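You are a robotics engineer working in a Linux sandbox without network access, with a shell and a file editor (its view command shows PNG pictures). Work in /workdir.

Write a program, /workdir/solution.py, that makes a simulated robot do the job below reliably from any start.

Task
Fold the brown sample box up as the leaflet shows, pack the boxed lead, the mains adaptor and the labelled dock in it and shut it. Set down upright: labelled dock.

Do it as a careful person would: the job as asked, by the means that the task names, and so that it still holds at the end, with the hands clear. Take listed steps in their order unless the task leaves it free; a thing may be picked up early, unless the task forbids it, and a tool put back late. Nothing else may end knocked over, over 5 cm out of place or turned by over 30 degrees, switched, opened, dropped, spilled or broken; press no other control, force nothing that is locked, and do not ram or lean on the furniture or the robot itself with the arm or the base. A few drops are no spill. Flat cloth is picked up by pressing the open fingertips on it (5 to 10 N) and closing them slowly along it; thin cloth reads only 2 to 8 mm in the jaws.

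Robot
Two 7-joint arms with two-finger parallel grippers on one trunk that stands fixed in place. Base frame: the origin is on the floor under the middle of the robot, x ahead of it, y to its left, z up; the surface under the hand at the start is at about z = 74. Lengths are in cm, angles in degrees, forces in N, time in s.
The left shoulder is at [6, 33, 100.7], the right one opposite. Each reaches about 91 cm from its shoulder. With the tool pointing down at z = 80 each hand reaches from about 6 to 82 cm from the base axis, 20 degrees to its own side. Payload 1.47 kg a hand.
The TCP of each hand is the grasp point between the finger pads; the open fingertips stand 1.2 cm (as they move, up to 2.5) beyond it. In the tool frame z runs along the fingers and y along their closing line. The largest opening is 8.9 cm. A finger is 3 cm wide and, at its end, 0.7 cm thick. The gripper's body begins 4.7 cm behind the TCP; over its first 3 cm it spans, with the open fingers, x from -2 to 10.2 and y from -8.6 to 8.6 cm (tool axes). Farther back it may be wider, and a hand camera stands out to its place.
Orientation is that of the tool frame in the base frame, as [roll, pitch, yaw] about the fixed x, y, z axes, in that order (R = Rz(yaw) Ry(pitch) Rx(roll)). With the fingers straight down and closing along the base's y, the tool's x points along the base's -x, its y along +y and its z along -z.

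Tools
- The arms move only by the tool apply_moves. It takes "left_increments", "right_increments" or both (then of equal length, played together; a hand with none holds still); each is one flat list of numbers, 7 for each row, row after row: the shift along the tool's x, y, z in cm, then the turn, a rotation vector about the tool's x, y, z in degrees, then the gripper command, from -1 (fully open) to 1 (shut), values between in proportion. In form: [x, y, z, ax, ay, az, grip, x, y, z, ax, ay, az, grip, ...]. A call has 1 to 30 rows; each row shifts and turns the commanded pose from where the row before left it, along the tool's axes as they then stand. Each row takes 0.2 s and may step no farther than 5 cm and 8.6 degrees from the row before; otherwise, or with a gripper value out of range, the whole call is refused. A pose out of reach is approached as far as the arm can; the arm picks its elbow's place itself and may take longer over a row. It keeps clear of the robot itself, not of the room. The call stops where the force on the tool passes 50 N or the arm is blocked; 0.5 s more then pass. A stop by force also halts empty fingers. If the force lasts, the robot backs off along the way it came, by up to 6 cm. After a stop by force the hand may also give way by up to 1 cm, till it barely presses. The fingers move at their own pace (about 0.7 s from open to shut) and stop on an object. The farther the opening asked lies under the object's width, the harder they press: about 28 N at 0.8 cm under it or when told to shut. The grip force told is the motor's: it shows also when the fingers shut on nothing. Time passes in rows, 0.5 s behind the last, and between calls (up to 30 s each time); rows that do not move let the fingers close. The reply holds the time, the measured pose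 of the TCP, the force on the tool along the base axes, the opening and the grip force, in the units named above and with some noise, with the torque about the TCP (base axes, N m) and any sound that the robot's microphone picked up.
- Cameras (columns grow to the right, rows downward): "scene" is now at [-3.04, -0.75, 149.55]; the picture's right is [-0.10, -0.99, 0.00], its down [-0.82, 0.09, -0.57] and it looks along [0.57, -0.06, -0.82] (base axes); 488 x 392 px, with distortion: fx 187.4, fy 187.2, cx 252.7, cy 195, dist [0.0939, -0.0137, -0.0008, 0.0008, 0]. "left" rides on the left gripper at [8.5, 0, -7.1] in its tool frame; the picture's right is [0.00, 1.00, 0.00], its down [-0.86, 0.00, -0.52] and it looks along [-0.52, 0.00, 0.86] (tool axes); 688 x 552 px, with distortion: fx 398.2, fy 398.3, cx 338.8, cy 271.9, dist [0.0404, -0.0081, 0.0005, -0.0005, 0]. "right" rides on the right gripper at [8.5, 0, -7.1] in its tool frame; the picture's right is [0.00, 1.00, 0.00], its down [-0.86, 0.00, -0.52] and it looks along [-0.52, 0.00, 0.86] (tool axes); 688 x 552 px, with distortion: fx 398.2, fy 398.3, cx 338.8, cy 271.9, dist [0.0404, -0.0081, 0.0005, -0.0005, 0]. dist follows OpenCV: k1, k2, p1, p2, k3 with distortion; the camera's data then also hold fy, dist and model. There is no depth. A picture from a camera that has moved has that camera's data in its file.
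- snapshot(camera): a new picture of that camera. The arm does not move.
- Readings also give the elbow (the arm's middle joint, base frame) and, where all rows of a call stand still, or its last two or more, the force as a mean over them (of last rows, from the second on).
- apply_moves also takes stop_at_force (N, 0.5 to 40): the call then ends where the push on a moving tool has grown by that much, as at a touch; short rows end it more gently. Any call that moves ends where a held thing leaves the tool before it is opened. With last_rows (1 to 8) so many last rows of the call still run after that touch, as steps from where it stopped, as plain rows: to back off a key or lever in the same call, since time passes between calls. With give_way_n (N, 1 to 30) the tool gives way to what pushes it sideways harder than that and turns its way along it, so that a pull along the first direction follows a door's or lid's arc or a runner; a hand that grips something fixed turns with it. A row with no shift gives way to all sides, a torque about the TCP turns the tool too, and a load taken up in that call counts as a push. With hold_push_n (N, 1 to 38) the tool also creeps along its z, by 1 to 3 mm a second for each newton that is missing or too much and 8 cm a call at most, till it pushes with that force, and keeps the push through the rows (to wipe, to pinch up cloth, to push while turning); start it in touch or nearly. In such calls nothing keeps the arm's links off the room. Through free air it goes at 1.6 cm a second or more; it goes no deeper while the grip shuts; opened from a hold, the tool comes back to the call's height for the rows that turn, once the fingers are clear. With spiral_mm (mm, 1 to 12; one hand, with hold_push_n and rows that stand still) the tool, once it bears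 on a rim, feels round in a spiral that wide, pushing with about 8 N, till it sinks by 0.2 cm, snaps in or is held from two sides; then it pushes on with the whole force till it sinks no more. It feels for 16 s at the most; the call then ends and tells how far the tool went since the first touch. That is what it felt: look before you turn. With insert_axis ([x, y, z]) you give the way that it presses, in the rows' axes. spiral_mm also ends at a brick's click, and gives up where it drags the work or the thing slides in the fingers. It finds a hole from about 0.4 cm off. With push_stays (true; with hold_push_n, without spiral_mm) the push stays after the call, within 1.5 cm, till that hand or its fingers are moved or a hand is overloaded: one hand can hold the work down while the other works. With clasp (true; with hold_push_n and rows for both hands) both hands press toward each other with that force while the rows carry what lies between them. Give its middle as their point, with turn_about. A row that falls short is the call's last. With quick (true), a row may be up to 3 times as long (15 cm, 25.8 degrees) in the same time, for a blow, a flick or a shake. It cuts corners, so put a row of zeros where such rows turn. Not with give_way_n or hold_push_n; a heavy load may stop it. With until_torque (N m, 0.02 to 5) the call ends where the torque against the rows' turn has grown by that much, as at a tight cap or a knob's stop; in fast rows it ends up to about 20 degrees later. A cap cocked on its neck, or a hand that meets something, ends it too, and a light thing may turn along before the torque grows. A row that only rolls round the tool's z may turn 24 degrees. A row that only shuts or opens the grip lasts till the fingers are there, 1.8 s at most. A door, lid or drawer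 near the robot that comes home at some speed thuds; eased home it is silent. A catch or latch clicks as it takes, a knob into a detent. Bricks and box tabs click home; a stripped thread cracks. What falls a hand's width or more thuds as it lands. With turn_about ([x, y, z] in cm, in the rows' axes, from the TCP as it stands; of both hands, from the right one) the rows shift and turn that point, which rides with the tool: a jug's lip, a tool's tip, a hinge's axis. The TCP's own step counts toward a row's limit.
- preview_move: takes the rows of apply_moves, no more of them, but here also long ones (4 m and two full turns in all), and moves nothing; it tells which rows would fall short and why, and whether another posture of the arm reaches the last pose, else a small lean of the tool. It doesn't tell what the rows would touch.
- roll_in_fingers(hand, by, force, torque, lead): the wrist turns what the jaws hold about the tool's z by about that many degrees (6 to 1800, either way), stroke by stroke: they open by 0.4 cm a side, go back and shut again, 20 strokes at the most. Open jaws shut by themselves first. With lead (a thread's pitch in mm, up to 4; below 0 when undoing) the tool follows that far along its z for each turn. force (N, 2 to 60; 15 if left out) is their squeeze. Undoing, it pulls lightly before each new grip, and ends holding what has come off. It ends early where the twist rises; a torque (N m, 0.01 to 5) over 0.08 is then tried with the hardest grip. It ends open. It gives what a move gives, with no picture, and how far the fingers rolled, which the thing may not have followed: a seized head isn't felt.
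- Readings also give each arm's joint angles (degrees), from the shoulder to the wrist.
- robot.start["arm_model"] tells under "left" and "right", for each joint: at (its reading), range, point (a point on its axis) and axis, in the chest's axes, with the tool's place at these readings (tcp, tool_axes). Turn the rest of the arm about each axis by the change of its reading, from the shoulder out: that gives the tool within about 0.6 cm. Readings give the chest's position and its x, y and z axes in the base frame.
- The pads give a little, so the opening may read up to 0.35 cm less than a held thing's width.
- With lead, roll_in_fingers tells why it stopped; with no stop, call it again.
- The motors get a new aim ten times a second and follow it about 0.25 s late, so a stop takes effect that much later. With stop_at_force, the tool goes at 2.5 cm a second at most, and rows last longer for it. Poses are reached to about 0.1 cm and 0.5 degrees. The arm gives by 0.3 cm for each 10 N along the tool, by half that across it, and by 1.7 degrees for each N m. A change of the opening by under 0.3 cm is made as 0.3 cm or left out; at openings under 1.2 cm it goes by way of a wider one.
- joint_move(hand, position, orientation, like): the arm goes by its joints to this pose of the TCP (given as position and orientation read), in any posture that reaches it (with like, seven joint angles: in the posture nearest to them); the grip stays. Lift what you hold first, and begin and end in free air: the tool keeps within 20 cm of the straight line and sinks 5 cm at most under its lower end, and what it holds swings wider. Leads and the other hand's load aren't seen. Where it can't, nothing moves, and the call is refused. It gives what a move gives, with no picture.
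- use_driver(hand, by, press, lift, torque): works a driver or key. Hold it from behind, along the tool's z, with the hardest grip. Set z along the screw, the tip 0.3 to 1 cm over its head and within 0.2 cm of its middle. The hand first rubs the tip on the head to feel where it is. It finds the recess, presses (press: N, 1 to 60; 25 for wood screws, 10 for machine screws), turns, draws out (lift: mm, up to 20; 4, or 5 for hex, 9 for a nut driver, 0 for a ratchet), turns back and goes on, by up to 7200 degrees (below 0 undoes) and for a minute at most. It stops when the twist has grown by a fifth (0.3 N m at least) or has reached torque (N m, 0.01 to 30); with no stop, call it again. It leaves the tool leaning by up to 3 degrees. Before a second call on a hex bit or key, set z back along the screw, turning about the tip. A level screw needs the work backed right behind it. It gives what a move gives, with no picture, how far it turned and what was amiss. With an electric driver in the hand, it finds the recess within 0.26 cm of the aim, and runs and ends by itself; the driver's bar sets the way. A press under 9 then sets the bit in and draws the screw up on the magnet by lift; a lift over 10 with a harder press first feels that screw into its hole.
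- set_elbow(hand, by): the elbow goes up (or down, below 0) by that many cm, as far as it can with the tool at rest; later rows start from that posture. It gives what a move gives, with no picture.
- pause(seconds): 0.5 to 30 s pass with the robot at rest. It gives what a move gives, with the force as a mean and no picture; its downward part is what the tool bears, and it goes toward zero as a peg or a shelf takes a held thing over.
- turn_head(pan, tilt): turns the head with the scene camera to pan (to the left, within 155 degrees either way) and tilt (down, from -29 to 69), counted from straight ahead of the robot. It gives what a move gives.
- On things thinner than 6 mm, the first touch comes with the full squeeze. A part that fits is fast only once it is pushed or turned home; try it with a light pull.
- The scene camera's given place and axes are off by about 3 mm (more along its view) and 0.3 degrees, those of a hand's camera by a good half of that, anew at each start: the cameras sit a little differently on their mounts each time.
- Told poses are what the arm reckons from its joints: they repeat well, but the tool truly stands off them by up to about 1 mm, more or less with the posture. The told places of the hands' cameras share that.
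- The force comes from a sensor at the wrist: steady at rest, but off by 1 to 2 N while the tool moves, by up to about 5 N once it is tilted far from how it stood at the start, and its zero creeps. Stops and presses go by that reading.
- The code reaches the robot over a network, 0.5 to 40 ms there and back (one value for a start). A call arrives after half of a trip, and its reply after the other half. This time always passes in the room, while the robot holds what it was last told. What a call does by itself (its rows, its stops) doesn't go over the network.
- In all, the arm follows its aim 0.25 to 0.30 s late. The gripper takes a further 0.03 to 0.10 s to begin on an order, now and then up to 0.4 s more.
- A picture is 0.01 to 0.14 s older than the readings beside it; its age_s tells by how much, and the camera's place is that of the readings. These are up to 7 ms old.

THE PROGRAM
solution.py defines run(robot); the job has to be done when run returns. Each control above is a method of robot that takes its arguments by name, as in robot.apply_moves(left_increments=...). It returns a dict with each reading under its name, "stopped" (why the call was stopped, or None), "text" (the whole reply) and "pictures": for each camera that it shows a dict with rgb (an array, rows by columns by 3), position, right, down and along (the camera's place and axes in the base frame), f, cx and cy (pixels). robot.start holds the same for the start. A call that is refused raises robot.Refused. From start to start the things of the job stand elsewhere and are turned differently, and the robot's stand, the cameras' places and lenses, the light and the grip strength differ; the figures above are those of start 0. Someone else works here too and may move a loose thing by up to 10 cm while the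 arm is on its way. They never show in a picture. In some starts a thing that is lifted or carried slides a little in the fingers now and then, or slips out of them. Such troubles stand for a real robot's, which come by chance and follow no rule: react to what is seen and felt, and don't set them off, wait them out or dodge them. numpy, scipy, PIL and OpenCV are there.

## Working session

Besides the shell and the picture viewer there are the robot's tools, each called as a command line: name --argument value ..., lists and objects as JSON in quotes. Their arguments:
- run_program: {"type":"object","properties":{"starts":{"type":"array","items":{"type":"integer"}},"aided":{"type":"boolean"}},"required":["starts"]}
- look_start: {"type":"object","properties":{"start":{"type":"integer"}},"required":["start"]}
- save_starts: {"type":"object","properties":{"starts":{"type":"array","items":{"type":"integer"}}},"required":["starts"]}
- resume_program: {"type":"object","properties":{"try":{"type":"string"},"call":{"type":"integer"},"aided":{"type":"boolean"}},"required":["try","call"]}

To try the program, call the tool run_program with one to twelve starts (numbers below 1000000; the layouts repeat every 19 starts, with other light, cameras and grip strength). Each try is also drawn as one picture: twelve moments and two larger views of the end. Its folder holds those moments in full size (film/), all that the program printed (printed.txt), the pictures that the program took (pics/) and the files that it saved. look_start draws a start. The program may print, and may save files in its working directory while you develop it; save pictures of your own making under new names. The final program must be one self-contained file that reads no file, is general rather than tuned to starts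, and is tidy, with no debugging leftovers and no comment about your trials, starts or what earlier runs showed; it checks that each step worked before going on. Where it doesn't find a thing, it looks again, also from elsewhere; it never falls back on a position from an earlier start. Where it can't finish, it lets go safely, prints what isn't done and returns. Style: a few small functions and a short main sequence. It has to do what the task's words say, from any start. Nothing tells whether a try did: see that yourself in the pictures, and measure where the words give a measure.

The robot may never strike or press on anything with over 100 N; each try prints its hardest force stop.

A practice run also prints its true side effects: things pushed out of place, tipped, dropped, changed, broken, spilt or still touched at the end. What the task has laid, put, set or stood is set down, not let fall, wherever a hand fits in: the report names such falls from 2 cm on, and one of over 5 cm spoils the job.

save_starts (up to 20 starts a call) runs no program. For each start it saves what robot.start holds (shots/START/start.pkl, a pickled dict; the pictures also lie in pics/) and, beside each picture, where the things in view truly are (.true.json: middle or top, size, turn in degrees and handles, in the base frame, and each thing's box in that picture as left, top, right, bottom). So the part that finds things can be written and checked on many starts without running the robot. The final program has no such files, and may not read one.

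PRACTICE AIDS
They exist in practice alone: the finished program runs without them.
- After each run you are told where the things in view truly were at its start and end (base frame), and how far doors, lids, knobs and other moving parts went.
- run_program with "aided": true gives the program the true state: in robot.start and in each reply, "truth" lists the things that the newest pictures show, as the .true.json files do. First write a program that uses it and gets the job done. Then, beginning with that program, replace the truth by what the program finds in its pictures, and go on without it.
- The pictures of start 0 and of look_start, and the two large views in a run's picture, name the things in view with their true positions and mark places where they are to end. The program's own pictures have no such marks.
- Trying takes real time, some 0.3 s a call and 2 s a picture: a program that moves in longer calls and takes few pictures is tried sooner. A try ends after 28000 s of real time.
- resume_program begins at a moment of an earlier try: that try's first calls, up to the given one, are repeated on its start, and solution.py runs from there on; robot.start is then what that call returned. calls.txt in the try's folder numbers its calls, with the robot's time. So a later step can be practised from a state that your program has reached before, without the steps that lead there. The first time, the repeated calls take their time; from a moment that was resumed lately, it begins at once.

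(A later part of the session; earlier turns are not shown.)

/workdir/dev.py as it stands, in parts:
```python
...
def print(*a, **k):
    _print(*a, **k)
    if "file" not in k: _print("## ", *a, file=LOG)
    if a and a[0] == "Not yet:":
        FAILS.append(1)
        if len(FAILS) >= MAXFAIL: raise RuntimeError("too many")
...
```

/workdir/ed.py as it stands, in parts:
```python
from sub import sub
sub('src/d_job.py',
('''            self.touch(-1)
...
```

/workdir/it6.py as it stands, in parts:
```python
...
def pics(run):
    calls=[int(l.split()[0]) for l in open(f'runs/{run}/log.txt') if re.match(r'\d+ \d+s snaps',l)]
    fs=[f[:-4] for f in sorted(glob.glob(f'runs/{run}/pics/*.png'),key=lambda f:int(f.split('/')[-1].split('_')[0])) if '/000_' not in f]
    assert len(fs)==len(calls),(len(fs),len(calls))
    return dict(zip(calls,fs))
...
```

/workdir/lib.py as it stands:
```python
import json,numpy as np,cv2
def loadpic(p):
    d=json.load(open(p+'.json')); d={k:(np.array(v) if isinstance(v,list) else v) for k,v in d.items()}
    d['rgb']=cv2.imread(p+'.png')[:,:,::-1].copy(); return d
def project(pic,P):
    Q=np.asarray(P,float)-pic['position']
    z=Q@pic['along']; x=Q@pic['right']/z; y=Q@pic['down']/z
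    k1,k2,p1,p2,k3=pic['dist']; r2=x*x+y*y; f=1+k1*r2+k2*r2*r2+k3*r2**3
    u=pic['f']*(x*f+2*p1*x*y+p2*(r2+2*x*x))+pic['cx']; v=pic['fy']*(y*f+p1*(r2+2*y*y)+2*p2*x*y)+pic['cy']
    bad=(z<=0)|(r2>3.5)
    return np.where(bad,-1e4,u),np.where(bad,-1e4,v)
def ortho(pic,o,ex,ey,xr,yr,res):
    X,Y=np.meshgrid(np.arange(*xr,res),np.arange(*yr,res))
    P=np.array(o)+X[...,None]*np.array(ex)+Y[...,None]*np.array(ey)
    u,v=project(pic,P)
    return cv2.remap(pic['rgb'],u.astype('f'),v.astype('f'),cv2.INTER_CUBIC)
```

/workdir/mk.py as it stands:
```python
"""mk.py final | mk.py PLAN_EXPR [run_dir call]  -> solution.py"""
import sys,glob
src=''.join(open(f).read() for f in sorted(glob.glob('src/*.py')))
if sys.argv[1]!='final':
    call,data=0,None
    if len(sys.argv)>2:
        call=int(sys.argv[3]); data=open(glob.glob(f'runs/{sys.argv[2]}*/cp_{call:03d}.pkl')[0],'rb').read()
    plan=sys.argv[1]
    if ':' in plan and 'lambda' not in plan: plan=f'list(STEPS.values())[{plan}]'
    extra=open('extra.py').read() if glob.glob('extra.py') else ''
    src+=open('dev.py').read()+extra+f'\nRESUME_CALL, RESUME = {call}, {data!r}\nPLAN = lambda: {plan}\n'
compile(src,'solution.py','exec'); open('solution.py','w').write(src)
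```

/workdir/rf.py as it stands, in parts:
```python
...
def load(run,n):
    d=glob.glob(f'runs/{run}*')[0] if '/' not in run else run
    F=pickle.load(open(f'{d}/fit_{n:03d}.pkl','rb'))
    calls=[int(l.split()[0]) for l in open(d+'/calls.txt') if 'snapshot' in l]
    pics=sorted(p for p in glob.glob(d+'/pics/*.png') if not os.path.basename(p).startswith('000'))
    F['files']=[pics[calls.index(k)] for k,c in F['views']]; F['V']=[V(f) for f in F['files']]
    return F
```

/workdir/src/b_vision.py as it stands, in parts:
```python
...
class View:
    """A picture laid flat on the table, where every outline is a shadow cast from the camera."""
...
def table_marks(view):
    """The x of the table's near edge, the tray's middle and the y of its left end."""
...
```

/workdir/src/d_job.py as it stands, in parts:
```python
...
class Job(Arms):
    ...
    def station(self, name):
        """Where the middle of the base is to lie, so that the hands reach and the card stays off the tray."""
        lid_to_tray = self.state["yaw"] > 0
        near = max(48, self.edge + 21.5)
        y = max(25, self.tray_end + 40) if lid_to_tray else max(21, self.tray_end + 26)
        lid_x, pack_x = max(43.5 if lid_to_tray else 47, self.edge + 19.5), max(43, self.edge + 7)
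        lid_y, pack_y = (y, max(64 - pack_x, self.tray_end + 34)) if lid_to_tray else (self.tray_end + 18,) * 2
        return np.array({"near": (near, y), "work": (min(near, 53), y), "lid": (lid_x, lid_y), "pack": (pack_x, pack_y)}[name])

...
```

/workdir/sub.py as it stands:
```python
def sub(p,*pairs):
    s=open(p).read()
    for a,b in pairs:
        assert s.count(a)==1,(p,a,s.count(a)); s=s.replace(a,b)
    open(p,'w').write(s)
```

View /workdir/runs/054_start4/pics/091_scene.png

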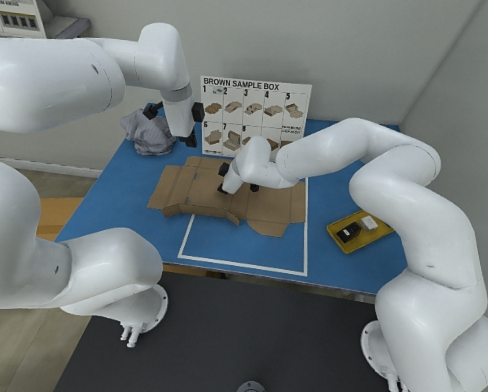

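```bash
cd /workdir; cat it6.py | head -30; python3 - <<'E'
import json,glob
for s in range(19):
    f=glob.glob(f'shots/{s}/pics/*scene*.true.json') or glob.glob(f'shots/{s}/*scene*.true.json')
    t=json.load(open(f[0])); t=t if isinstance(t,list) else t['things']
    print(s,'; '.join(f"{x['name']} {[round(c,1) for c in x.get('centre',x.get('top',[]))]} {x.get('size')} y{x.get('yaw')}" for x in t if not x['name'].startswith('brown sample box ') and x['name'] not in('boxed lead','mains adaptor','labelled dock')))
E
```

```text
import sys,glob,json,pickle,re
exec(''.join(open(f).read() for f in sorted(glob.glob('src/*.py'))))
from lib import loadpic
def pics(run):
    calls=[int(l.split()[0]) for l in open(f'runs/{run}/log.txt') if re.match(r'\d+ \d+s snaps',l)]
    fs=[f[:-4] for f in sorted(glob.glob(f'runs/{run}/pics/*.png'),key=lambda f:int(f.split('/')[-1].split('_')[0])) if '/000_' not in f]
    assert len(fs)==len(calls),(len(fs),len(calls))
    return dict(zip(calls,fs))
if __name__=='__main__':
    top,bot=[],[]
    for run,c in (('047_start2',486),('047_start10',504),('047_start11',523),('047_start12',494)):
        p=loadpic(pics(run)[c]); v=View('right',p); top.append(cv2.resize(p['rgb'],(380,305)))
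        im=np.uint8(v.rgb)
        for m in loose_patches(v): cv2.drawContours(im,cv2.findContours(np.uint8(m),cv2.RETR_LIST,1)[0],-1,(255,0,0),1)
        im[v.mask['black']>0]=(0,90,0)
        cx,cy=((v.eye[:2]+8*v.axes[2,:2]/np.linalg.norm(v.axes[2,:2])-MAP_CORNER)/MAP_STEP).astype(int); bot.append(im[cy-150:cy+150,cx-190:cx+190])
    cv2.imwrite('v.png',np.vstack([np.hstack(top),np.hstack(bot)])[:,:,::-1])
0 brown sample box [54.1, 20.8, 74.1] [22.3, 17.3, 0.3] y145.0; yellow tray [53.5, -31.8, 74.6] [11.0, 27.0, 1.2] y155.0
1 brown sample box [39.5, 22.0, 74.1] [22.3, 17.3, 0.3] y-161.0; yellow tray [49.2, -29.5, 74.6] [11.0, 27.0, 1.2] y-54.0
2 brown sample box [49.3, 22.7, 74.1] [22.3, 17.3, 0.3] y144.0; yellow tray [52.7, -30.3, 74.6] [11.0, 27.0, 1.2] y-96.0
3 brown sample box [47.6, 16.8, 74.1] [22.3, 17.3, 0.3] y-151.0
4 brown sample box [47.7, 21.6, 74.1] [22.3, 17.3, 0.3] y-176.0; yellow tray [41.9, -33.3, 74.6] [11.0, 27.0, 1.2] y-146.0; polishing cloth [74.4, -42.8, 76.2] None yNone; box leaflet [77.3, 12.2, 87.3] [42.0, 19.3, 26.5] y-90.0
5 brown sample box [42.7, 27.3, 74.1] [22.3, 17.3, 0.3] y170.0; yellow tray [43.7, -29.5, 74.6] [11.0, 27.0, 1.2] y-32.0
6 brown sample box [48.8, 29.3, 74.2] [22.3, 17.3, 0.3] y-31.0; yellow tray [52.8, -26.1, 74.6] [11.0, 27.0, 1.2] y-158.0; polishing cloth [74.4, -37.8, 76.2] None yNone
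7 brown sample box [53.5, 25.0, 74.1] [22.3, 17.3, 0.3] y178.0; yellow tray [55.0, -26.6, 74.6] [11.0, 27.0, 1.2] y-143.0
8 brown sample box [35.4, 20.0, 74.1] [22.3, 17.3, 0.3] y178.0; yellow tray [29.3, -35.0, 74.6] [11.0, 27.0, 1.2] y0.0
9 brown sample box [50.9, 33.8, 74.3] [22.3, 17.3, 0.3] y-13.0; yellow tray [35.5, -19.5, 74.6] [11.0, 27.0, 1.2] y-126.0; box leaflet [79.5, 22.5, 87.3] [42.0, 19.3, 26.5] y-94.0
10 brown sample box [57.1, 26.3, 74.1] [22.3, 17.3, 0.3] y-20.0; yellow tray [56.7, -30.2, 74.6] [11.0, 27.0, 1.2] y-169.0
11 brown sample box [59.5, 28.0, 74.1] [22.3, 17.3, 0.3] y142.0; yellow tray [65.3, -30.1, 74.6] [11.0, 27.0, 1.2] y-177.0
12 brown sample box [57.3, 33.4, 74.1] [22.3, 17.3, 0.3] y162.0; yellow tray [42.7, -30.2, 74.6] [11.0, 27.0, 1.2] y158.0
13 brown sample box [44.6, 25.9, 74.1] [22.3, 17.3, 0.3] y-160.0; yellow tray [47.4, -27.4, 74.6] [11.0, 27.0, 1.2] y-59.0
14 brown sample box [47.4, 26.8, 74.1] [22.3, 17.3, 0.3] y-149.0; yellow tray [53.1, -25.1, 74.6] [11.0, 27.0, 1.2] y-158.0
15 brown sample box [44.5, 28.0, 74.1] [22.3, 17.3, 0.3] y-176.0; yellow tray [62.4, -26.6, 74.6] [11.0, 27.0, 1.2] y6.0
16 brown sample box [53.4, 24.5, 74.1] [22.3, 17.3, 0.3] y-171.0; yellow tray [47.0, -28.2, 74.6] [11.0, 27.0, 1.2] y-22.0
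17 brown sample box [42.6, 20.2, 74.1] [22.3, 17.3, 0.3] y165.0; yellow tray [48.8, -32.9, 74.6] [11.0, 27.0, 1.2] y-112.0
18 brown sample box [44.5, 24.1, 74.1] [22.3, 17.3, 0.3] y179.0
```

```bash
cd /workdir; python3 - <<'E'
exec(open('it6.py').read().split("if __name__")[0])
P=pics('054_start16')
print([c for c in P if 255<c<330])
out=[]
for c in (261,275):
    p=loadpic(P[c]); v=View('scene',p); print(table_marks(v))
    im=np.uint8(v.rgb); im[v.mask['yellow']>0]=(255,255,0)
    out.append(im[100:600,100:560])
p=loadpic(P[280]); out.append(cv2.resize(p['rgb'],(620,500)))
cv2.imwrite('v.png',np.hstack(out)[:,:,::-1])
E
grep -h "leaflet" runs/054_start*/printed.txt | head -3; python3 - <<'E'
import json,glob,pickle
for s in range(19):
    d=[]
    for f in glob.glob(f'/workdir/runs/*_start{s}/cp_*')[:0]: pass
E
```

```text
[261, 263, 264, 275, 280, 281, 306, 307, 314, 315, 325, 328, 329]
(np.float64(29.375), array([ 47.00694666, -27.8112931 ]), np.float64(-14.5))
(np.float64(29.375), array([ 46.97655348, -27.82584648]), np.float64(-14.625))
```

View /workdir/v.png

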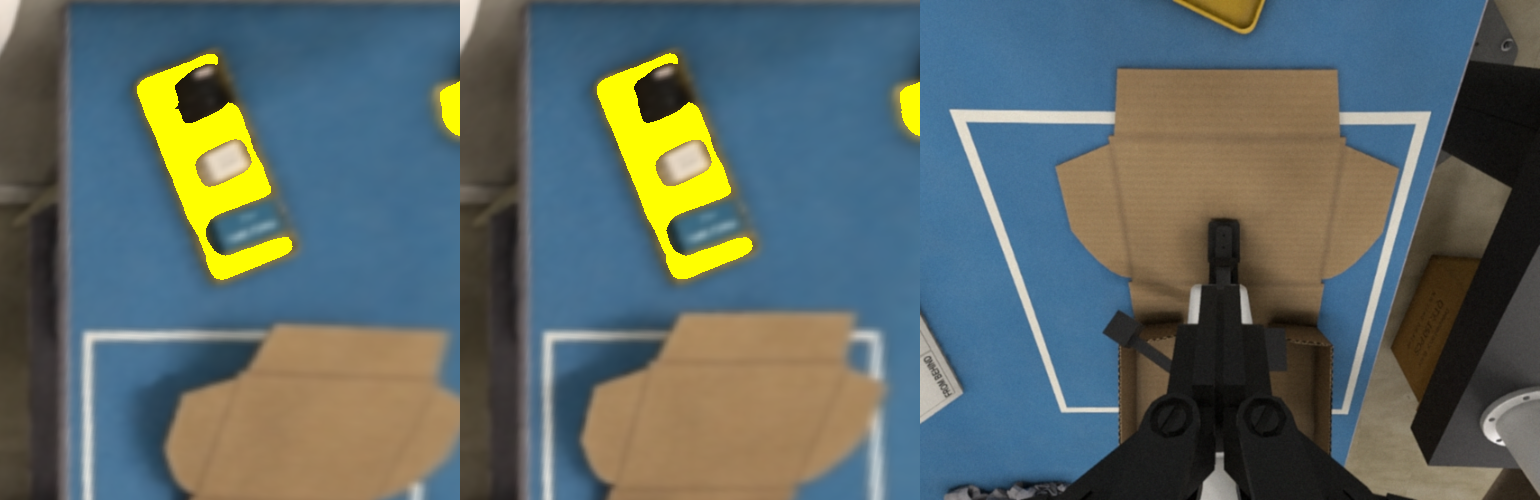

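```bash
cd /workdir; python3 - <<'E'
import pickle,glob,re
import numpy as np
E=[30,25,25,30,20,20,19,30,20,19,40,40,24,20,30,30,29,25,20]
for s in range(19):
    for r in sorted(glob.glob(f'runs/0[45]*_start{s}'))[::-1]:
        fs=sorted(glob.glob(r+'/fit_*.pkl'))
        if not fs: continue
        T=pickle.load(open(fs[min(4,len(fs)-1)],'rb'))['truth']
        if 'box leaflet' in T:
            o={k:(v['centre'][:2],v.get('yaw')) for k,v in T.items() if 'now' not in v and k not in('boxed lead','mains adaptor','labelled dock','brown sample box','yellow tray')}
            L=T['box leaflet']; print(s,E[s],'gap %.1f'%(L['centre'][0]-9.65-E[s]),o); break
E
```

```text
Traceback (most recent call last):
  File "<stdin>", line 10, in <module>
KeyError: 'centre'
```

```bash
cd /workdir; python3 - <<'E'
import pickle,glob,re
import numpy as np
E=[30,25,25,30,20,20,19,30,20,19,40,40,24,20,30,30,29,25,20]
for s in range(19):
    for r in sorted(glob.glob(f'runs/0[345]*_start{s}'))[::-1]:
        fs=sorted(glob.glob(r+'/fit_*.pkl'))
        if not fs: continue
        T=pickle.load(open(fs[min(4,len(fs)-1)],'rb'))['truth']
        if 'box leaflet' in T:
            o={k:(v.get('centre',v.get('top'))[:2],v.get('yaw')) for k,v in T.items() if 'now' not in v and ('centre' in v or 'top' in v) and k not in('boxed lead','mains adaptor','labelled dock','brown sample box','yellow tray')}
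            L=T['box leaflet']; print(s,E[s],'gap %.1f'%(L['centre'][0]-9.65-E[s]),o); break
E
```

```text
4 20 gap 47.6 {'inside': ([48.1, 24.0], -179.0), 'polishing cloth': ([74.4, -42.8], None), 'box leaflet': ([77.3, 12.2], -90.0), 'grey t-shirt': ([72.8, 56.6], None)}
8 20 gap 51.8 {'inside': ([47.8, 25.1], 180.0), 'grey t-shirt': ([72.8, 56.6], None), 'polishing cloth': ([74.4, -42.8], None), 'box leaflet': ([81.4, -4.2], -73.0)}
9 19 gap 50.8 {'inside': ([51.2, 19.1], -21.0), 'box leaflet': ([79.5, 22.5], -94.0), 'grey t-shirt': ([59.3, 52.1], None), 'polishing cloth': ([74.4, -37.8], None)}
17 25 gap 49.4 {'inside': ([46.8, 23.9], 177.0), 'polishing cloth': ([79.4, -42.8], None), 'grey t-shirt': ([77.7, 56.7], None), 'box leaflet': ([84.1, -3.5], -89.0)}
```

```bash
cd /workdir; python3 - <<'E'
from sub import sub
sub('src/d_job.py',
('''        lid_y, pack_y = (y, max(64 - pack_x''','''        lid_y, pack_y = (y + 3.5, max(64 - pack_x'''),
('''"work": (min(near, 53), y)''','''"work": (min(near, 53, self.edge + 24), y)'''))
E
python3 mk.py 0: ; ls shots/6/pics shots/9/pics 2>/dev/null | head -20; ls runs | grep -E "start(6|9|25|28|44)$"
```

```text
shots/6/pics:
000_left.json
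000_left.png
000_left.true.json
000_right.json
000_right.png
000_right.true.json
000_scene.json
000_scene.png
000_scene.true.json

shots/9/pics:
000_left.json
000_left.png
000_left.true.json
000_right.json
000_right.png
000_right.true.json
000_scene.json
000_scene.png
041_start6
043_start6
045_start9
047_start6
047_start9
```

run_program --starts '[0,2,4,5,10,11,12,16]' --aided true

```text
start 0: the program ran to its end; ended at 1081 s after 480 calls; force stops 0; side effects: none; picture: runs/055_start0/film.png
truly, at the start (base frame, cm): brown sample box middle [54.1, 20.8, 74.1], turned 145.0 degrees; boxed lead middle [50.1, -39.2, 75.4], turned 157.0 degrees; brown sample box inside top [54.0, 20.7, 74.3], turned 145.0 degrees; mains adaptor middle [53.5, -31.8, 75.7], turned 152.0 degrees; labelled dock middle [57.1, -24.1, 76.8], turned 159.0 degrees; brown sample box back wall middle [47.3, 11.2, 74.1], turned to -0.0 degrees (shut 90.0, open 0.0); brown sample box lid middle [40.8, 1.9, 74.1], turned to 0.0 degrees (shut 90.0, open 0.0); brown sample box right back ear middle [35.9, 19.9, 74.1], turned to 0.0 degrees (shut 90.0, open 0.0); brown sample box right lid wing middle [29.8, 9.2, 74.1], turned to 0.0 degrees (shut 90.0, open 0.0); brown sample box right side middle [42.4, 29.1, 74.1], turned to 0.0 degrees (shut 90.0, open 0.0); brown sample box left back ear middle [59.3, 3.4, 74.1], turned to 0.0 degrees (shut 90.0, open 0.0); yellow tray middle [53.5, -31.8, 74.6], turned 155.0 degrees; brown sample box lid flap middle [34.5, -6.9, 74.1], turned to -0.0 degrees (shut 90.0, open 0.0); brown sample box left lid wing middle [51.3, -6.0, 74.1], turned to 0.0 degrees (shut 90.0, open 0.0); brown sample box left side middle [65.8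, 12.6, 74.1], turned to 0.0 degrees (shut 90.0, open 0.0); brown sample box front wall middle [60.9, 30.5, 74.1], turned to -0.0 degrees (shut 90.0, open 0.0)
truly, at the end (base frame, cm): yellow tray middle [53.5, -31.8, 74.6], turned 155.0 degrees; brown sample box wall top middle [43.4, 30.1, 80.4], turned to 93.7 degrees (shut 90.0, open 0.0); brown sample box front wall middle [43.4, 30.4, 77.3], turned to 89.6 degrees (shut 90.0, open 0.0); brown sample box inner wall middle [43.4, 29.8, 77.3], turned to 86.6 degrees (shut 90.0, open 0.0); brown sample box lid flap middle [43.4, 29.3, 77.2], turned to 85.1 degrees (shut 90.0, open 0.0); polishing cloth middle [84.4, -42.8, 76.2], its own corners [[84.2, -40.5, 74.3], [74.8, -43.6, 74.1], [86.6, -39.5, 79.1], [95.9, -44.1, 74.1]], 19% lying open; brown sample box lid middle [43.2, 21.0, 80.2], turned to 93.7 degrees (shut 90.0, open 0.0); brown sample box right side middle [32.0, 22.0, 77.3], turned to 89.7 degrees (shut 90.0, open 0.0); brown sample box right lid wing middle [32.5, 21.6, 77.7], turned to 90.9 degrees (shut 90.0, open 0.0)
truly, parts that move: brown sample box back wall turns from 90 (shut) to 0 (open) degrees: -0 at the start, -6.5 to 90.5 on the way, 88.1 at the end; brown sample box lid turns from 90 (shut) to 0 (open) degrees: 0 at the start, -1.4 to 93.7 on the way, 93.7 at the end; brown sample box right back ear turns from 90 (shut) to 0 (open) degrees: 0 at the start, -52.3 to 143.2 on the way, 89.5 at the end; brown sample box right lid wing turns from 90 (shut) to 0 (open) degrees: 0 at the start, 0 to 154.8 on the way, 90.9 at the end; brown sample box right side turns from 90 (shut) to 0 (open) degrees: 0 at the start, 0 to 153.2 on the way, 89.7 at the end; brown sample box left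 back ear turns from 90 (shut) to 0 (open) degrees: 0 at the start, -28.6 to 142.3 on the way, 89.5 at the end; brown sample box lid flap turns from 90 (shut) to 0 (open) degrees: -0 at the start, -0 to 111 on the way, 85.1 at the end; brown sample box left lid wing turns from 90 (shut) to 0 (open) degrees: 0 at the start, 0 to 157.2 on the way, 92.3 at the end
DONE
t=1079 calls=480 (42.6,22.2,88.5) err(-0.6,0.4,-0.5) tilt 0/0 fr=91/90 to=90/94 in=90/87 ba=90/88 li=91/94 fl=87/85 s+=91/90 w+=92/91 e++=86/90 e-+=86/90 s-=88/90 w-=94/92 e+-=86/90 e--=87/90

start 2: the program ran to its end; ended at 1158 s after 520 calls; force stops 0; side effects: none; picture: runs/055_start2/film.png
truly, at the start (base frame, cm): brown sample box middle [49.3, 22.7, 74.1], turned 144.0 degrees; boxed lead middle [60.9, -31.2, 75.4], turned -94.0 degrees; brown sample box inside top [49.2, 22.6, 74.3], turned 144.0 degrees; mains adaptor middle [52.7, -30.3, 75.7], turned -99.0 degrees; labelled dock middle [44.3, -29.4, 76.8], turned -92.0 degrees; brown sample box back wall middle [42.2, 13.2, 74.1], turned to -0.0 degrees (shut 90.0, open 0.0); brown sample box lid middle [35.5, 4.1, 74.1], turned to 0.0 degrees (shut 90.0, open 0.0); brown sample box right back ear middle [31.1, 22.1, 74.1], turned to 0.0 degrees (shut 90.0, open 0.0); brown sample box left back ear middle [54.1, 5.1, 74.1], turned to 0.0 degrees (shut 90.0, open 0.0); brown sample box right side middle [37.7, 31.2, 74.1], turned to 0.0 degrees (shut 90.0, open 0.0); brown sample box left side middle [60.8, 14.2, 74.1], turned to 0.0 degrees (shut 90.0, open 0.0); brown sample box right lid wing middle [24.7, 11.6, 74.1], turned to 0.0 degrees (shut 90.0, open 0.0); brown sample box left lid wing middle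 [45.9, -4.0, 74.1], turned to 0.0 degrees (shut 90.0, open 0.0); yellow tray middle [52.7, -30.3, 74.6], turned -96.0 degrees; brown sample box front wall middle [56.3, 32.2, 74.1], turned to -0.0 degrees (shut 90.0, open 0.0); brown sample box lid flap middle [29.1, -4.7, 74.1], turned to -0.0 degrees (shut 90.0, open 0.0)
truly, at the end (base frame, cm): yellow tray middle [52.7, -30.3, 74.6], turned -96.0 degrees; brown sample box wall top middle [43.3, 29.7, 80.4], turned to 94.7 degrees (shut 90.0, open 0.0); brown sample box front wall middle [43.3, 30.0, 77.3], turned to 89.6 degrees (shut 90.0, open 0.0); brown sample box inner wall middle [43.3, 29.3, 77.3], turned to 85.6 degrees (shut 90.0, open 0.0); polishing cloth middle [79.4, -42.8, 76.2], its own corners [[79.2, -40.5, 74.3], [69.8, -43.6, 74.1], [81.6, -39.5, 79.1], [90.9, -44.0, 74.1]], 19% lying open; brown sample box lid flap middle [43.3, 28.9, 77.2], turned to 84.8 degrees (shut 90.0, open 0.0); brown sample box lid middle [43.5, 20.6, 80.2], turned to 93.9 degrees (shut 90.0, open 0.0); grey t-shirt middle [77.8, 56.6, 78.4], its own corners (two of the hem, then the upper outer ends) [[78.5, 47.3, 74.3], [75.9, 57.7, 74.2], [90.2, 48.6, 75.2], [71.8, 49.8, 74.1]], the middle of its top edge [80.9, 67.6, 74.4], 12% lying open; brown sample box right side middle [32.3, 21.2, 77.3], turned to 89.8 degrees (shut 90.0, open 0.0); brown sample box right lid wing middle [32.8, 20.8, 77.7], turned to 90.9 degrees (shut 90.0, open 0.0)
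truly, parts that move: brown sample box back wall turns from 90 (shut) to 0 (open) degrees: -0 at the start, -0.4 to 90.4 on the way, 88.1 at the end; brown sample box lid turns from 90 (shut) to 0 (open) degrees: 0 at the start, -1.3 to 94 on the way, 93.9 at the end; brown sample box right back ear turns from 90 (shut) to 0 (open) degrees: 0 at the start, -48.3 to 145.5 on the way, 89.5 at the end; brown sample box left back ear turns from 90 (shut) to 0 (open) degrees: 0 at the start, -29.4 to 142.3 on the way, 89.6 at the end; brown sample box right side turns from 90 (shut) to 0 (open) degrees: 0 at the start, 0 to 152.1 on the way, 89.8 at the end; brown sample box left side turns from 90 (shut) to 0 (open) degrees: 0 at the start, 0 to 147.5 on the way, 89.8 at the end; brown sample box right lid wing turns from 90 (shut) to 0 (open) degrees: 0 at the start, 0 to 154.7 on the way, 90.9 at the end; brown sample box left lid wing turns from 90 (shut) to 0 (open) degrees: 0 at the start, 0 to 155 on the way, 91.2 at the end
Not yet: stopped in row 12 (right hand): the held thing left the tool; the commanded pose is now the measured one
Not yet: the fingers missed it
DONE
t=1156 calls=520 (43.4,21.5,91.1) err(-0.0,0.2,0.1) tilt 0/0 fr=90/90 to=90/95 in=90/86 ba=90/88 li=91/94 fl=87/85 s+=90/90 w+=92/91 e++=86/90 e-+=87/90 s-=90/90 w-=92/91 e+-=86/90 e--=86/90

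start 4: the program ran to its end; ended at 1118 s after 494 calls; force stops 0; side effects: none; picture: runs/055_start4/film.png
truly, at the start (base frame, cm): brown sample box middle [47.7, 21.6, 74.1], turned -176.0 degrees; boxed lead middle [46.5, -40.1, 75.4], turned -144.0 degrees; brown sample box inside top [47.7, 21.4, 74.3], turned -176.0 degrees; mains adaptor middle [41.9, -33.3, 75.7], turned -149.0 degrees; labelled dock middle [37.1, -26.3, 76.8], turned -142.0 degrees; brown sample box lid middle [49.3, -1.5, 74.1], turned to 0.0 degrees (shut 90.0, open 0.0); yellow tray middle [41.9, -33.3, 74.6], turned -146.0 degrees; brown sample box back wall middle [48.5, 9.8, 74.1], turned to -0.0 degrees (shut 90.0, open 0.0); brown sample box right lid wing middle [36.2, -2.8, 74.1], turned to 0.0 degrees (shut 90.0, open 0.0); brown sample box right back ear middle [34.2, 9.4, 74.1], turned to 0.0 degrees (shut 90.0, open 0.0); brown sample box lid flap middle [50.1, -12.3, 74.1], turned to -0.0 degrees (shut 90.0, open 0.0); brown sample box left lid wing middle [62.5, -0.9, 74.1], turned to 0.0 degrees (shut 90.0, open 0.0); brown sample box left back ear middle [62.8, 11.4, 74.1], turned to 0.0 degrees (shut 90.0, open 0.0); brown sample box right side middle [33.4, 20.6, 74.1], turned to 0.0 degrees (shut 90.0, open 0.0); polishing cloth middle [74.4, -42.8, 76.2], its own corners [[74.2, -40.5, 74.3], [64.8, -43.6, 74.1], [76.6, -39.5, 79.1], [85.9, -44.0, 74.1]], 19% lying open; box leaflet middle [77.3, 12.2, 87.3], turned -90.0 degrees
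truly, at the end (base frame, cm): yellow tray middle [41.9, -33.3, 74.6], turned -146.0 degrees; polishing cloth middle [74.4, -42.8, 76.2], its own corners [[74.2, -40.5, 74.3], [64.8, -43.6, 74.1], [76.6, -39.5, 79.1], [85.9, -44.0, 74.1]], 19% lying open; brown sample box wall top middle [43.7, 29.3, 80.4], turned to 94.7 degrees (shut 90.0, open 0.0); brown sample box front wall middle [43.7, 29.7, 77.3], turned to 89.6 degrees (shut 90.0, open 0.0); brown sample box inner wall middle [43.6, 29.0, 77.3], turned to 85.6 degrees (shut 90.0, open 0.0); brown sample box lid flap middle [43.6, 28.6, 77.3], turned to 85.1 degrees (shut 90.0, open 0.0); grey t-shirt middle [72.8, 56.6, 78.4], its own corners (two of the hem, then the upper outer ends) [[73.5, 47.3, 74.3], [70.9, 57.7, 74.2], [85.2, 48.6, 75.2], [66.8, 49.8, 74.1]], the middle of its top edge [75.9, 67.6, 74.4], 12% lying open; brown sample box lid middle [43.4, 20.3, 80.2], turned to 93.6 degrees (shut 90.0, open 0.0); brown sample box right side middle [32.3, 21.2, 77.3], turned to 89.8 degrees (shut 90.0, open 0.0); brown sample box right lid wing middle [32.8, 20.8, 77.7], turned to 91.2 degrees (shut 90.0, open 0.0)
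truly, parts that move: brown sample box lid turns from 90 (shut) to 0 (open) degrees: 0 at the start, -1.7 to 93.6 on the way, 93.6 at the end; brown sample box back wall turns from 90 (shut) to 0 (open) degrees: -0 at the start, -6.1 to 90.4 on the way, 88.1 at the end; brown sample box right lid wing turns from 90 (shut) to 0 (open) degrees: 0 at the start, 0 to 155.4 on the way, 91.2 at the end; brown sample box right back ear turns from 90 (shut) to 0 (open) degrees: 0 at the start, -54.3 to 143.4 on the way, 89.5 at the end; brown sample box lid flap turns from 90 (shut) to 0 (open) degrees: -0 at the start, -0 to 112.7 on the way, 85.1 at the end; brown sample box left lid wing turns from 90 (shut) to 0 (open) degrees: 0 at the start, 0 to 156 on the way, 91.5 at the end; brown sample box left back ear turns from 90 (shut) to 0 (open) degrees: 0 at the start, -28.1 to 145.2 on the way, 89.5 at the end; brown sample box right side turns from 90 (shut) to 0 (open) degrees: 0 at the start, 0 to 153.8 on the way, 89.8 at the end
DONE
t=1117 calls=494 (43.5,21.1,88.8) err(-0.0,0.1,-0.2) tilt 0/0 fr=90/90 to=90/95 in=90/86 ba=89/88 li=91/94 fl=87/85 s+=89/90 w+=91/91 e++=86/90 e-+=86/90 s-=91/90 w-=92/92 e+-=86/90 e--=88/90

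start 5: the program ran to its end; ended at 1176 s after 530 calls; force stops 0; side effects: none; picture: runs/055_start5/film.png
truly, at the start (base frame, cm): brown sample box middle [42.7, 27.3, 74.1], turned 170.0 degrees; boxed lead middle [48.0, -22.5, 75.4], turned -30.0 degrees; brown sample box inside top [42.7, 27.1, 74.3], turned 170.0 degrees; mains adaptor middle [43.7, -29.5, 75.7], turned -35.0 degrees; labelled dock middle [39.2, -36.8, 76.8], turned -28.0 degrees; brown sample box back wall middle [40.8, 15.6, 74.1], turned to -0.0 degrees (shut 90.0, open 0.0); brown sample box left back ear middle [55.0, 13.8, 74.1], turned to 0.0 degrees (shut 90.0, open 0.0); brown sample box left side middle [56.8, 24.9, 74.1], turned to 0.0 degrees (shut 90.0, open 0.0); yellow tray middle [43.7, -29.5, 74.6], turned -32.0 degrees; brown sample box lid middle [38.9, 4.5, 74.1], turned to 0.0 degrees (shut 90.0, open 0.0); brown sample box front wall middle [44.7, 38.9, 74.1], turned to -0.0 degrees (shut 90.0, open 0.0); brown sample box right back ear middle [26.8, 18.5, 74.1], turned to 0.0 degrees (shut 90.0, open 0.0); brown sample box left lid wing middle [51.8, 1.9, 74.1], turned to 0.0 degrees (shut 90.0, open 0.0); brown sample box left front ear middle [58.7, 36.0, 74.1], turned to -0.0 degrees (shut 90.0, open 0.0); brown sample box right side middle [28.6, 29.6, 74.1], turned to 0.0 degrees (shut 90.0, open 0.0); brown sample box wall top middle [45.3, 42.4, 74.1], turned to -0.0 degrees (shut 90.0, open 0.0)
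truly, at the end (base frame, cm): yellow tray middle [43.7, -29.5, 74.6], turned -32.0 degrees; polishing cloth middle [74.4, -37.8, 76.2], its own corners [[74.2, -35.4, 74.3], [64.8, -38.6, 74.1], [76.6, -34.5, 79.1], [85.9, -39.0, 74.1]], 19% lying open; brown sample box wall top middle [43.3, 29.4, 80.4], turned to 94.7 degrees (shut 90.0, open 0.0); brown sample box front wall middle [43.3, 29.7, 77.3], turned to 89.6 degrees (shut 90.0, open 0.0); brown sample box inner wall middle [43.3, 29.1, 77.3], turned to 85.6 degrees (shut 90.0, open 0.0); brown sample box lid flap middle [43.3, 28.6, 77.1], turned to 84.6 degrees (shut 90.0, open 0.0); grey t-shirt middle [72.7, 61.7, 78.4], its own corners (two of the hem, then the upper outer ends) [[73.5, 52.3, 74.3], [70.9, 62.7, 74.2], [85.2, 53.6, 75.2], [66.8, 54.9, 74.1]], the middle of its top edge [75.9, 72.6, 74.4], 12% lying open; brown sample box lid middle [43.1, 20.3, 80.1], turned to 94.1 degrees (shut 90.0, open 0.0); brown sample box right side middle [32.0, 21.3, 77.3], turned to 89.8 degrees (shut 90.0, open 0.0); brown sample box right lid wing middle [32.4, 20.9, 77.7], turned to 90.3 degrees (shut 90.0, open 0.0)
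truly, parts that move: brown sample box back wall turns from 90 (shut) to 0 (open) degrees: -0 at the start, -0.3 to 90.4 on the way, 88.1 at the end; brown sample box left back ear turns from 90 (shut) to 0 (open) degrees: 0 at the start, -37.2 to 144.8 on the way, 89.5 at the end; brown sample box left side turns from 90 (shut) to 0 (open) degrees: 0 at the start, 0 to 149.4 on the way, 89.8 at the end; brown sample box lid turns from 90 (shut) to 0 (open) degrees: 0 at the start, -1.3 to 94.1 on the way, 94.1 at the end; brown sample box front wall turns from 90 (shut) to 0 (open) degrees: -0 at the start, -0.7 to 90.6 on the way, 89.6 at the end; brown sample box right back ear turns from 90 (shut) to 0 (open) degrees: 0 at the start, -48.2 to 144.9 on the way, 89.5 at the end; brown sample box left lid wing turns from 90 (shut) to 0 (open) degrees: 0 at the start, 0 to 155.7 on the way, 91.5 at the end; brown sample box left front ear turns from 90 (shut) to 0 (open) degrees: -0 at the start, -37.3 to 143.2 on the way, 89.6 at the end
DONE
t=1174 calls=530 (43.0,21.5,88.9) err(-0.1,0.4,-0.1) tilt 0/0 fr=90/90 to=90/95 in=90/86 ba=90/88 li=91/94 fl=87/85 s+=90/90 w+=91/90 e++=86/90 e-+=86/90 s-=90/90 w-=92/92 e+-=86/90 e--=87/90

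start 10: the program ran to its end; ended at 1225 s after 548 calls; force stops 0; side effects: none; picture: runs/055_start10/film.png
truly, at the start (base frame, cm): brown sample box middle [57.1, 26.3, 74.1], turned -20.0 degrees; boxed lead middle [58.2, -38.2, 75.4], turned -167.0 degrees; brown sample box inside top [57.1, 26.5, 74.3], turned -20.0 degrees; mains adaptor middle [56.7, -30.2, 75.7], turned -172.0 degrees; labelled dock middle [55.0, -21.8, 76.8], turned -165.0 degrees; yellow tray middle [56.7, -30.2, 74.6], turned -169.0 degrees; brown sample box left front ear middle [39.7, 20.8, 74.1], turned to -0.0 degrees (shut 90.0, open 0.0); brown sample box front wall middle [52.9, 15.2, 74.1], turned to -0.0 degrees (shut 90.0, open 0.0); brown sample box wall top middle [51.7, 12.0, 74.1], turned to 0.0 degrees (shut 90.0, open 0.0); brown sample box inner wall middle [50.5, 8.8, 74.1], turned to 0.0 degrees (shut 90.0, open 0.0); brown sample box left side middle [43.6, 31.3, 74.1], turned to 0.0 degrees (shut 90.0, open 0.0); brown sample box right front ear middle [66.5, 10.8, 74.1], turned to -0.0 degrees (shut 90.0, open 0.0); brown sample box left back ear middle [47.6, 41.9, 74.1], turned to 0.0 degrees (shut 90.0, open 0.0); brown sample box back wall middle [61.2, 37.4, 74.1], turned to -0.0 degrees (shut 90.0, open 0.0); brown sample box right side middle [70.5, 21.3, 74.1], turned to 0.0 degrees (shut 90.0, open 0.0)
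truly, at the end (base frame, cm): brown sample box middle [46.8, 1.7, 74.1], turned 1.0 degrees; boxed lead middle [50.7, 2.0, 75.3], turned -89.0 degrees; brown sample box inside top [46.8, 1.9, 74.3], turned 1.0 degrees; mains adaptor middle [43.2, -1.7, 75.6], turned -90.0 degrees; labelled dock middle [42.9, 5.2, 76.7], turned -179.0 degrees; yellow tray middle [56.7, -30.2, 74.6], turned -169.0 degrees; brown sample box wall top middle [46.9, -6.6, 80.4], turned to 93.9 degrees (shut 90.0, open 0.0); brown sample box front wall middle [46.9, -6.9, 77.3], turned to 89.6 degrees (shut 90.0, open 0.0); brown sample box inner wall middle [46.9, -6.3, 77.3], turned to 86.4 degrees (shut 90.0, open 0.0); brown sample box lid flap middle [46.9, -5.8, 77.2], turned to 85.2 degrees (shut 90.0, open 0.0); brown sample box lid middle [46.8, 2.5, 80.2], turned to 93.6 degrees (shut 90.0, open 0.0); brown sample box right side middle [57.9, 1.9, 77.3], turned to 89.7 degrees (shut 90.0, open 0.0); brown sample box left lid wing middle [36.1, 2.0, 77.7], turned to 90.8 degrees (shut 90.0, open 0.0); brown sample box left side middle [35.6, 1.5, 77.3], turned to 89.7 degrees (shut 90.0, open 0.0)
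truly, parts that move: brown sample box left front ear turns from 90 (shut) to 0 (open) degrees: -0 at the start, -36.7 to 143.1 on the way, 89.6 at the end; brown sample box front wall turns from 90 (shut) to 0 (open) degrees: -0 at the start, -6.1 to 90.8 on the way, 89.6 at the end; brown sample box wall top turns from 90 (shut) to 0 (open) degrees: 0 at the start, -0.1 to 94 on the way, 93.9 at the end; brown sample box inner wall turns from 90 (shut) to 0 (open) degrees: 0 at the start, 0 to 119 on the way, 86.4 at the end; brown sample box left side turns from 90 (shut) to 0 (open) degrees: 0 at the start, 0 to 149.1 on the way, 89.7 at the end; brown sample box right front ear turns from 90 (shut) to 0 (open) degrees: -0 at the start, -27.9 to 142.3 on the way, 89.6 at the end; brown sample box left back ear turns from 90 (shut) to 0 (open) degrees: 0 at the start, -36.6 to 145.8 on the way, 89.5 at the end; brown sample box back wall turns from 90 (shut) to 0 (open) degrees: -0 at the start, -0.8 to 90.5 on the way, 88.1 at the end
DONE
t=1224 calls=548 (46.5,1.9,-89.5) err(-0.3,0.2,-0.5) tilt 0/0 fr=86/90 to=89/94 in=90/86 ba=89/88 li=91/94 fl=87/85 s+=88/90 w+=92/91 e++=86/90 e-+=88/90 s-=90/90 w-=92/91 e+-=85/90 e--=87/90

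start 11: the program ran to its end; ended at 1324 s after 627 calls; force stops 0; side effects: none; picture: runs/055_start11/film.png
truly, at the start (base frame, cm): brown sample box middle [59.5, 28.0, 74.1], turned 142.0 degrees; boxed lead middle [65.7, -38.3, 75.4], turned -175.0 degrees; brown sample box inside top [59.4, 27.9, 74.3], turned 142.0 degrees; mains adaptor middle [65.3, -30.1, 75.7], turned 180.0 degrees; labelled dock middle [64.9, -21.6, 76.8], turned -173.0 degrees; brown sample box right lid wing middle [34.8, 17.4, 74.1], turned to 0.0 degrees (shut 90.0, open 0.0); brown sample box lid flap middle [38.8, 1.1, 74.1], turned to -0.0 degrees (shut 90.0, open 0.0); brown sample box lid middle [45.4, 9.7, 74.1], turned to -0.0 degrees (shut 90.0, open 0.0); brown sample box left lid wing middle [55.6, 1.4, 74.1], turned to 0.0 degrees (shut 90.0, open 0.0); brown sample box right back ear middle [41.3, 27.8, 74.1], turned to 0.0 degrees (shut 90.0, open 0.0); brown sample box back wall middle [52.3, 18.7, 74.1], turned to -0.0 degrees (shut 90.0, open 0.0); yellow tray middle [65.3, -30.1, 74.6], turned -177.0 degrees; brown sample box right side middle [48.2, 36.8, 74.1], turned to 0.0 degrees (shut 90.0, open 0.0); brown sample box left back ear middle [64.0, 10.4, 74.1], turned to 0.0 degrees (shut 90.0, open 0.0)
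truly, at the end (base frame, cm): brown sample box middle [47.8, 16.5, 74.1], turned 179.0 degrees; boxed lead middle [51.9, 16.8, 75.3], turned -91.0 degrees; brown sample box inside top [47.8, 16.3, 74.3], turned 179.0 degrees; mains adaptor middle [44.2, 20.2, 75.6], turned -91.0 degrees; labelled dock middle [44.0, 14.2, 76.7], turned 178.0 degrees; brown sample box right back ear middle [39.4, 8.0, 77.3], turned to 83.6 degrees (shut 90.0, open 0.0); brown sample box wall top middle [48.0, 24.9, 80.5], turned to 84.3 degrees (shut 90.0, open 0.0); brown sample box right side middle [36.6, 16.8, 77.3], turned to 89.3 degrees (shut 90.0, open 0.0); brown sample box inner wall middle [48.0, 24.5, 77.4], turned to 95.1 degrees (shut 90.0, open 0.0); brown sample box back wall middle [47.6, 5.0, 75.6], turned to 26.4 degrees (shut 90.0, open 0.0); brown sample box front wall middle [48.0, 25.2, 77.3], turned to 89.6 degrees (shut 90.0, open 0.0); brown sample box left back ear middle [55.9, 7.7, 77.3], turned to 82.8 degrees (shut 90.0, open 0.0); brown sample box right lid wing middle [36.7, -4.3, 82.8], turned to 90.2 degrees (shut 90.0, open 0.0); brown sample box left side middle [59.0, 16.3, 77.3], turned to 89.1 degrees (shut 90.0, open 0.0); brown sample box lid middle [47.4, -5.2, 80.4], turned to -1.3 degrees (shut 90.0, open 0.0); brown sample box left lid wing middle [58.0, -4.7, 82.8], turned to 91.5 degrees (shut 90.0, open 0.0)
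truly, parts that move: brown sample box right lid wing turns from 90 (shut) to 0 (open) degrees: 0 at the start, 0 to 153.6 on the way, 90.2 at the end; brown sample box lid flap turns from 90 (shut) to 0 (open) degrees: -0 at the start, -0 to 98.2 on the way, 55.7 at the end; brown sample box lid turns from 90 (shut) to 0 (open) degrees: -0 at the start, -1.4 to 1.1 on the way, -1.3 at the end; brown sample box left lid wing turns from 90 (shut) to 0 (open) degrees: 0 at the start, 0 to 155.7 on the way, 91.5 at the end; brown sample box right back ear turns from 90 (shut) to 0 (open) degrees: 0 at the start, -42.9 to 143.5 on the way, 83.6 at the end; brown sample box back wall turns from 90 (shut) to 0 (open) degrees: -0 at the start, -0.9 to 78.6 on the way, 26.4 at the end; brown sample box right side turns from 90 (shut) to 0 (open) degrees: 0 at the start, 0 to 150.7 on the way, 89.3 at the end; brown sample box left back ear turns from 90 (shut) to 0 (open) degrees: 0 at the start, -28.9 to 142.1 on the way, 82.8 at the end
Not yet: the fingers missed it
Not yet: it does not stay as it should
Not yet: it is not to be seen
Not yet: it does not stay as it should
Not yet: it does not stay as it should
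Not yet: it does not stay as it should
TROUBLE it does not stay as it should
t=1324 calls=627 (47.8,16.5,88.6) err(0.0,-0.0,-0.4) tilt 0/0 fr=89/90 to=90/84 in=90/95 ba=25/26 fl=55/56 s+=88/89 w+=92/90 e++=87/90 e-+=86/84 s-=92/89 w-=93/92 e+-=87/90 e--=87/83

start 12: the program ran to its end; ended at 1110 s after 489 calls; force stops 0; side effects: none; picture: runs/055_start12/film.png
truly, at the start (base frame, cm): brown sample box middle [57.3, 33.4, 74.1], turned 162.0 degrees; boxed lead middle [39.7, -37.8, 75.4], turned 160.0 degrees; brown sample box inside top [57.3, 33.3, 74.3], turned 162.0 degrees; mains adaptor middle [42.7, -30.2, 75.7], turned 155.0 degrees; labelled dock middle [45.9, -22.3, 76.8], turned 162.0 degrees; brown sample box back wall middle [53.7, 22.2, 74.1], turned to -0.0 degrees (shut 90.0, open 0.0); brown sample box lid middle [50.2, 11.4, 74.1], turned to 0.0 degrees (shut 90.0, open 0.0); brown sample box right back ear middle [40.3, 27.1, 74.1], turned to 0.0 degrees (shut 90.0, open 0.0); brown sample box right lid wing middle [37.6, 15.1, 74.1], turned to 0.0 degrees (shut 90.0, open 0.0); yellow tray middle [42.7, -30.2, 74.6], turned 158.0 degrees; brown sample box left back ear middle [67.5, 18.3, 74.1], turned to 0.0 degrees (shut 90.0, open 0.0); brown sample box left lid wing middle [62.6, 7.0, 74.1], turned to 0.0 degrees (shut 90.0, open 0.0); brown sample box lid flap middle [46.9, 1.1, 74.1], turned to -0.0 degrees (shut 90.0, open 0.0); brown sample box right side middle [43.7, 37.8, 74.1], turned to 0.0 degrees (shut 90.0, open 0.0); brown sample box left side middle [70.9, 29.0, 74.1], turned to 0.0 degrees (shut 90.0, open 0.0); brown sample box front wall middle [61.0, 44.7, 74.1], turned to -0.0 degrees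 (shut 90.0, open 0.0)
truly, at the end (base frame, cm): yellow tray middle [42.8, -30.2, 74.6], turned 158.0 degrees; brown sample box wall top middle [43.4, 29.8, 80.4], turned to 94.6 degrees (shut 90.0, open 0.0); polishing cloth middle [79.4, -37.8, 76.2], its own corners [[79.2, -35.5, 74.3], [69.8, -38.6, 74.1], [81.6, -34.5, 79.1], [90.9, -39.0, 74.1]], 19% lying open; brown sample box front wall middle [43.4, 30.1, 77.3], turned to 89.6 degrees (shut 90.0, open 0.0); brown sample box inner wall middle [43.4, 29.4, 77.3], turned to 85.6 degrees (shut 90.0, open 0.0); brown sample box lid flap middle [43.4, 29.0, 77.1], turned to 84.7 degrees (shut 90.0, open 0.0); brown sample box lid middle [43.3, 20.7, 80.1], turned to 94.1 degrees (shut 90.0, open 0.0); grey t-shirt middle [77.8, 61.6, 78.4], its own corners (two of the hem, then the upper outer ends) [[78.5, 52.3, 74.3], [75.9, 62.7, 74.2], [90.2, 53.6, 75.2], [71.8, 54.8, 74.1]], the middle of its top edge [80.9, 72.6, 74.4], 12% lying open; brown sample box right side middle [32.1, 21.6, 77.3], turned to 89.8 degrees (shut 90.0, open 0.0); brown sample box right lid wing middle [32.6, 21.1, 77.7], turned to 90.1 degrees (shut 90.0, open 0.0)
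truly, parts that move: brown sample box back wall turns from 90 (shut) to 0 (open) degrees: -0 at the start, -0.3 to 90.4 on the way, 88.1 at the end; brown sample box lid turns from 90 (shut) to 0 (open) degrees: 0 at the start, -1.3 to 94.2 on the way, 94.1 at the end; brown sample box right back ear turns from 90 (shut) to 0 (open) degrees: 0 at the start, -45.1 to 144.9 on the way, 89.5 at the end; brown sample box right lid wing turns from 90 (shut) to 0 (open) degrees: 0 at the start, 0 to 154 on the way, 90.1 at the end; brown sample box left back ear turns from 90 (shut) to 0 (open) degrees: 0 at the start, -32 to 145 on the way, 89.5 at the end; brown sample box left lid wing turns from 90 (shut) to 0 (open) degrees: 0 at the start, 0 to 155.1 on the way, 91.1 at the end; brown sample box lid flap turns from 90 (shut) to 0 (open) degrees: -0 at the start, -0 to 111.1 on the way, 84.7 at the end; brown sample box right side turns from 90 (shut) to 0 (open) degrees: 0 at the start, 0 to 151.2 on the way, 89.8 at the end
DONE
t=1108 calls=489 (43.2,21.8,89.6) err(-0.1,0.4,0.6) tilt 0/0 fr=89/90 to=90/95 in=90/86 ba=90/88 li=91/94 fl=87/85 s+=90/90 w+=89/90 e++=86/90 e-+=86/90 s-=92/90 w-=91/91 e+-=86/90 e--=87/90

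start 16: the program ran to its end; ended at 1101 s after 487 calls; force stops 0; side effects: none; picture: runs/055_start16/film.png
truly, at the start (base frame, cm): brown sample box middle [53.4, 24.5, 74.1], turned -171.0 degrees; boxed lead middle [50.1, -20.6, 75.4], turned -20.0 degrees; brown sample box inside top [53.5, 24.4, 74.3], turned -171.0 degrees; mains adaptor middle [47.0, -28.2, 75.7], turned -25.0 degrees; labelled dock middle [43.8, -36.1, 76.8], turned -18.0 degrees; yellow tray middle [47.0, -28.2, 74.6], turned -22.0 degrees; brown sample box right lid wing middle [44.2, -0.8, 74.1], turned to 0.0 degrees (shut 90.0, open 0.0); brown sample box lid flap middle [58.9, -9.0, 74.1], turned to -0.0 degrees (shut 90.0, open 0.0); brown sample box right side middle [39.3, 22.2, 74.1], turned to 0.0 degrees (shut 90.0, open 0.0); brown sample box right back ear middle [41.1, 11.1, 74.1], turned to 0.0 degrees (shut 90.0, open 0.0); brown sample box back wall middle [55.3, 12.9, 74.1], turned to -0.0 degrees (shut 90.0, open 0.0); brown sample box lid middle [57.1, 1.7, 74.1], turned to 0.0 degrees (shut 90.0, open 0.0); brown sample box right front ear middle [37.5, 33.4, 74.1], turned to -0.0 degrees (shut 90.0, open 0.0); brown sample box front wall middle [51.5, 36.2, 74.1], turned to -0.0 degrees (shut 90.0, open 0.0); brown sample box wall top middle [51.0, 39.7, 74.1], turned to -0.0 degrees (shut 90.0, open 0.0); brown sample box left side middle [67.6, 26.8, 74.1], turned to 0.0 degrees (shut 90.0, open 0.0)
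truly, at the end (base frame, cm): yellow tray middle [47.0, -28.2, 74.6], turned -22.0 degrees; brown sample box wall top middle [43.3, 29.9, 80.4], turned to 94.3 degrees (shut 90.0, open 0.0); brown sample box front wall middle [43.3, 30.2, 77.3], turned to 89.6 degrees (shut 90.0, open 0.0); brown sample box inner wall middle [43.3, 29.5, 77.3], turned to 85.7 degrees (shut 90.0, open 0.0); brown sample box lid flap middle [43.3, 29.1, 77.5], turned to 86.4 degrees (shut 90.0, open 0.0); polishing cloth middle [84.4, -37.8, 76.2], its own corners [[84.2, -35.4, 74.3], [74.8, -38.6, 74.1], [86.6, -34.5, 79.1], [95.9, -39.0, 74.1]], 19% lying open; brown sample box lid middle [43.3, 20.8, 80.3], turned to 92.7 degrees (shut 90.0, open 0.0); brown sample box right lid wing middle [32.6, 21.2, 77.9], turned to 90.1 degrees (shut 90.0, open 0.0); brown sample box right side middle [32.1, 21.6, 77.3], turned to 89.8 degrees (shut 90.0, open 0.0)
truly, parts that move: brown sample box right lid wing turns from 90 (shut) to 0 (open) degrees: 0 at the start, 0 to 153.4 on the way, 90.1 at the end; brown sample box lid flap turns from 90 (shut) to 0 (open) degrees: -0 at the start, -0 to 115.4 on the way, 86.4 at the end; brown sample box right side turns from 90 (shut) to 0 (open) degrees: 0 at the start, 0 to 152.7 on the way, 89.8 at the end; brown sample box right back ear turns from 90 (shut) to 0 (open) degrees: 0 at the start, -50.5 to 143.6 on the way, 89.5 at the end; brown sample box back wall turns from 90 (shut) to 0 (open) degrees: -0 at the start, -1.3 to 90.4 on the way, 88 at the end; brown sample box lid turns from 90 (shut) to 0 (open) degrees: 0 at the start, -1.5 to 92.7 on the way, 92.7 at the end; brown sample box right front ear turns from 90 (shut) to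 0 (open) degrees: -0 at the start, -50.6 to 141.9 on the way, 89.6 at the end; brown sample box front wall turns from 90 (shut) to 0 (open) degrees: -0 at the start, -0.9 to 90.7 on the way, 89.6 at the end
DONE
t=1099 calls=487 (42.4,21.6,90.7) err(-0.9,0.1,0.7) tilt 0/0 fr=90/90 to=90/94 in=90/86 ba=91/88 li=82/93 fl=65/86 s+=90/90 w+=92/90 e++=86/90 e-+=87/90 s-=90/90 w-=92/92 e+-=86/90 e--=87/90
```

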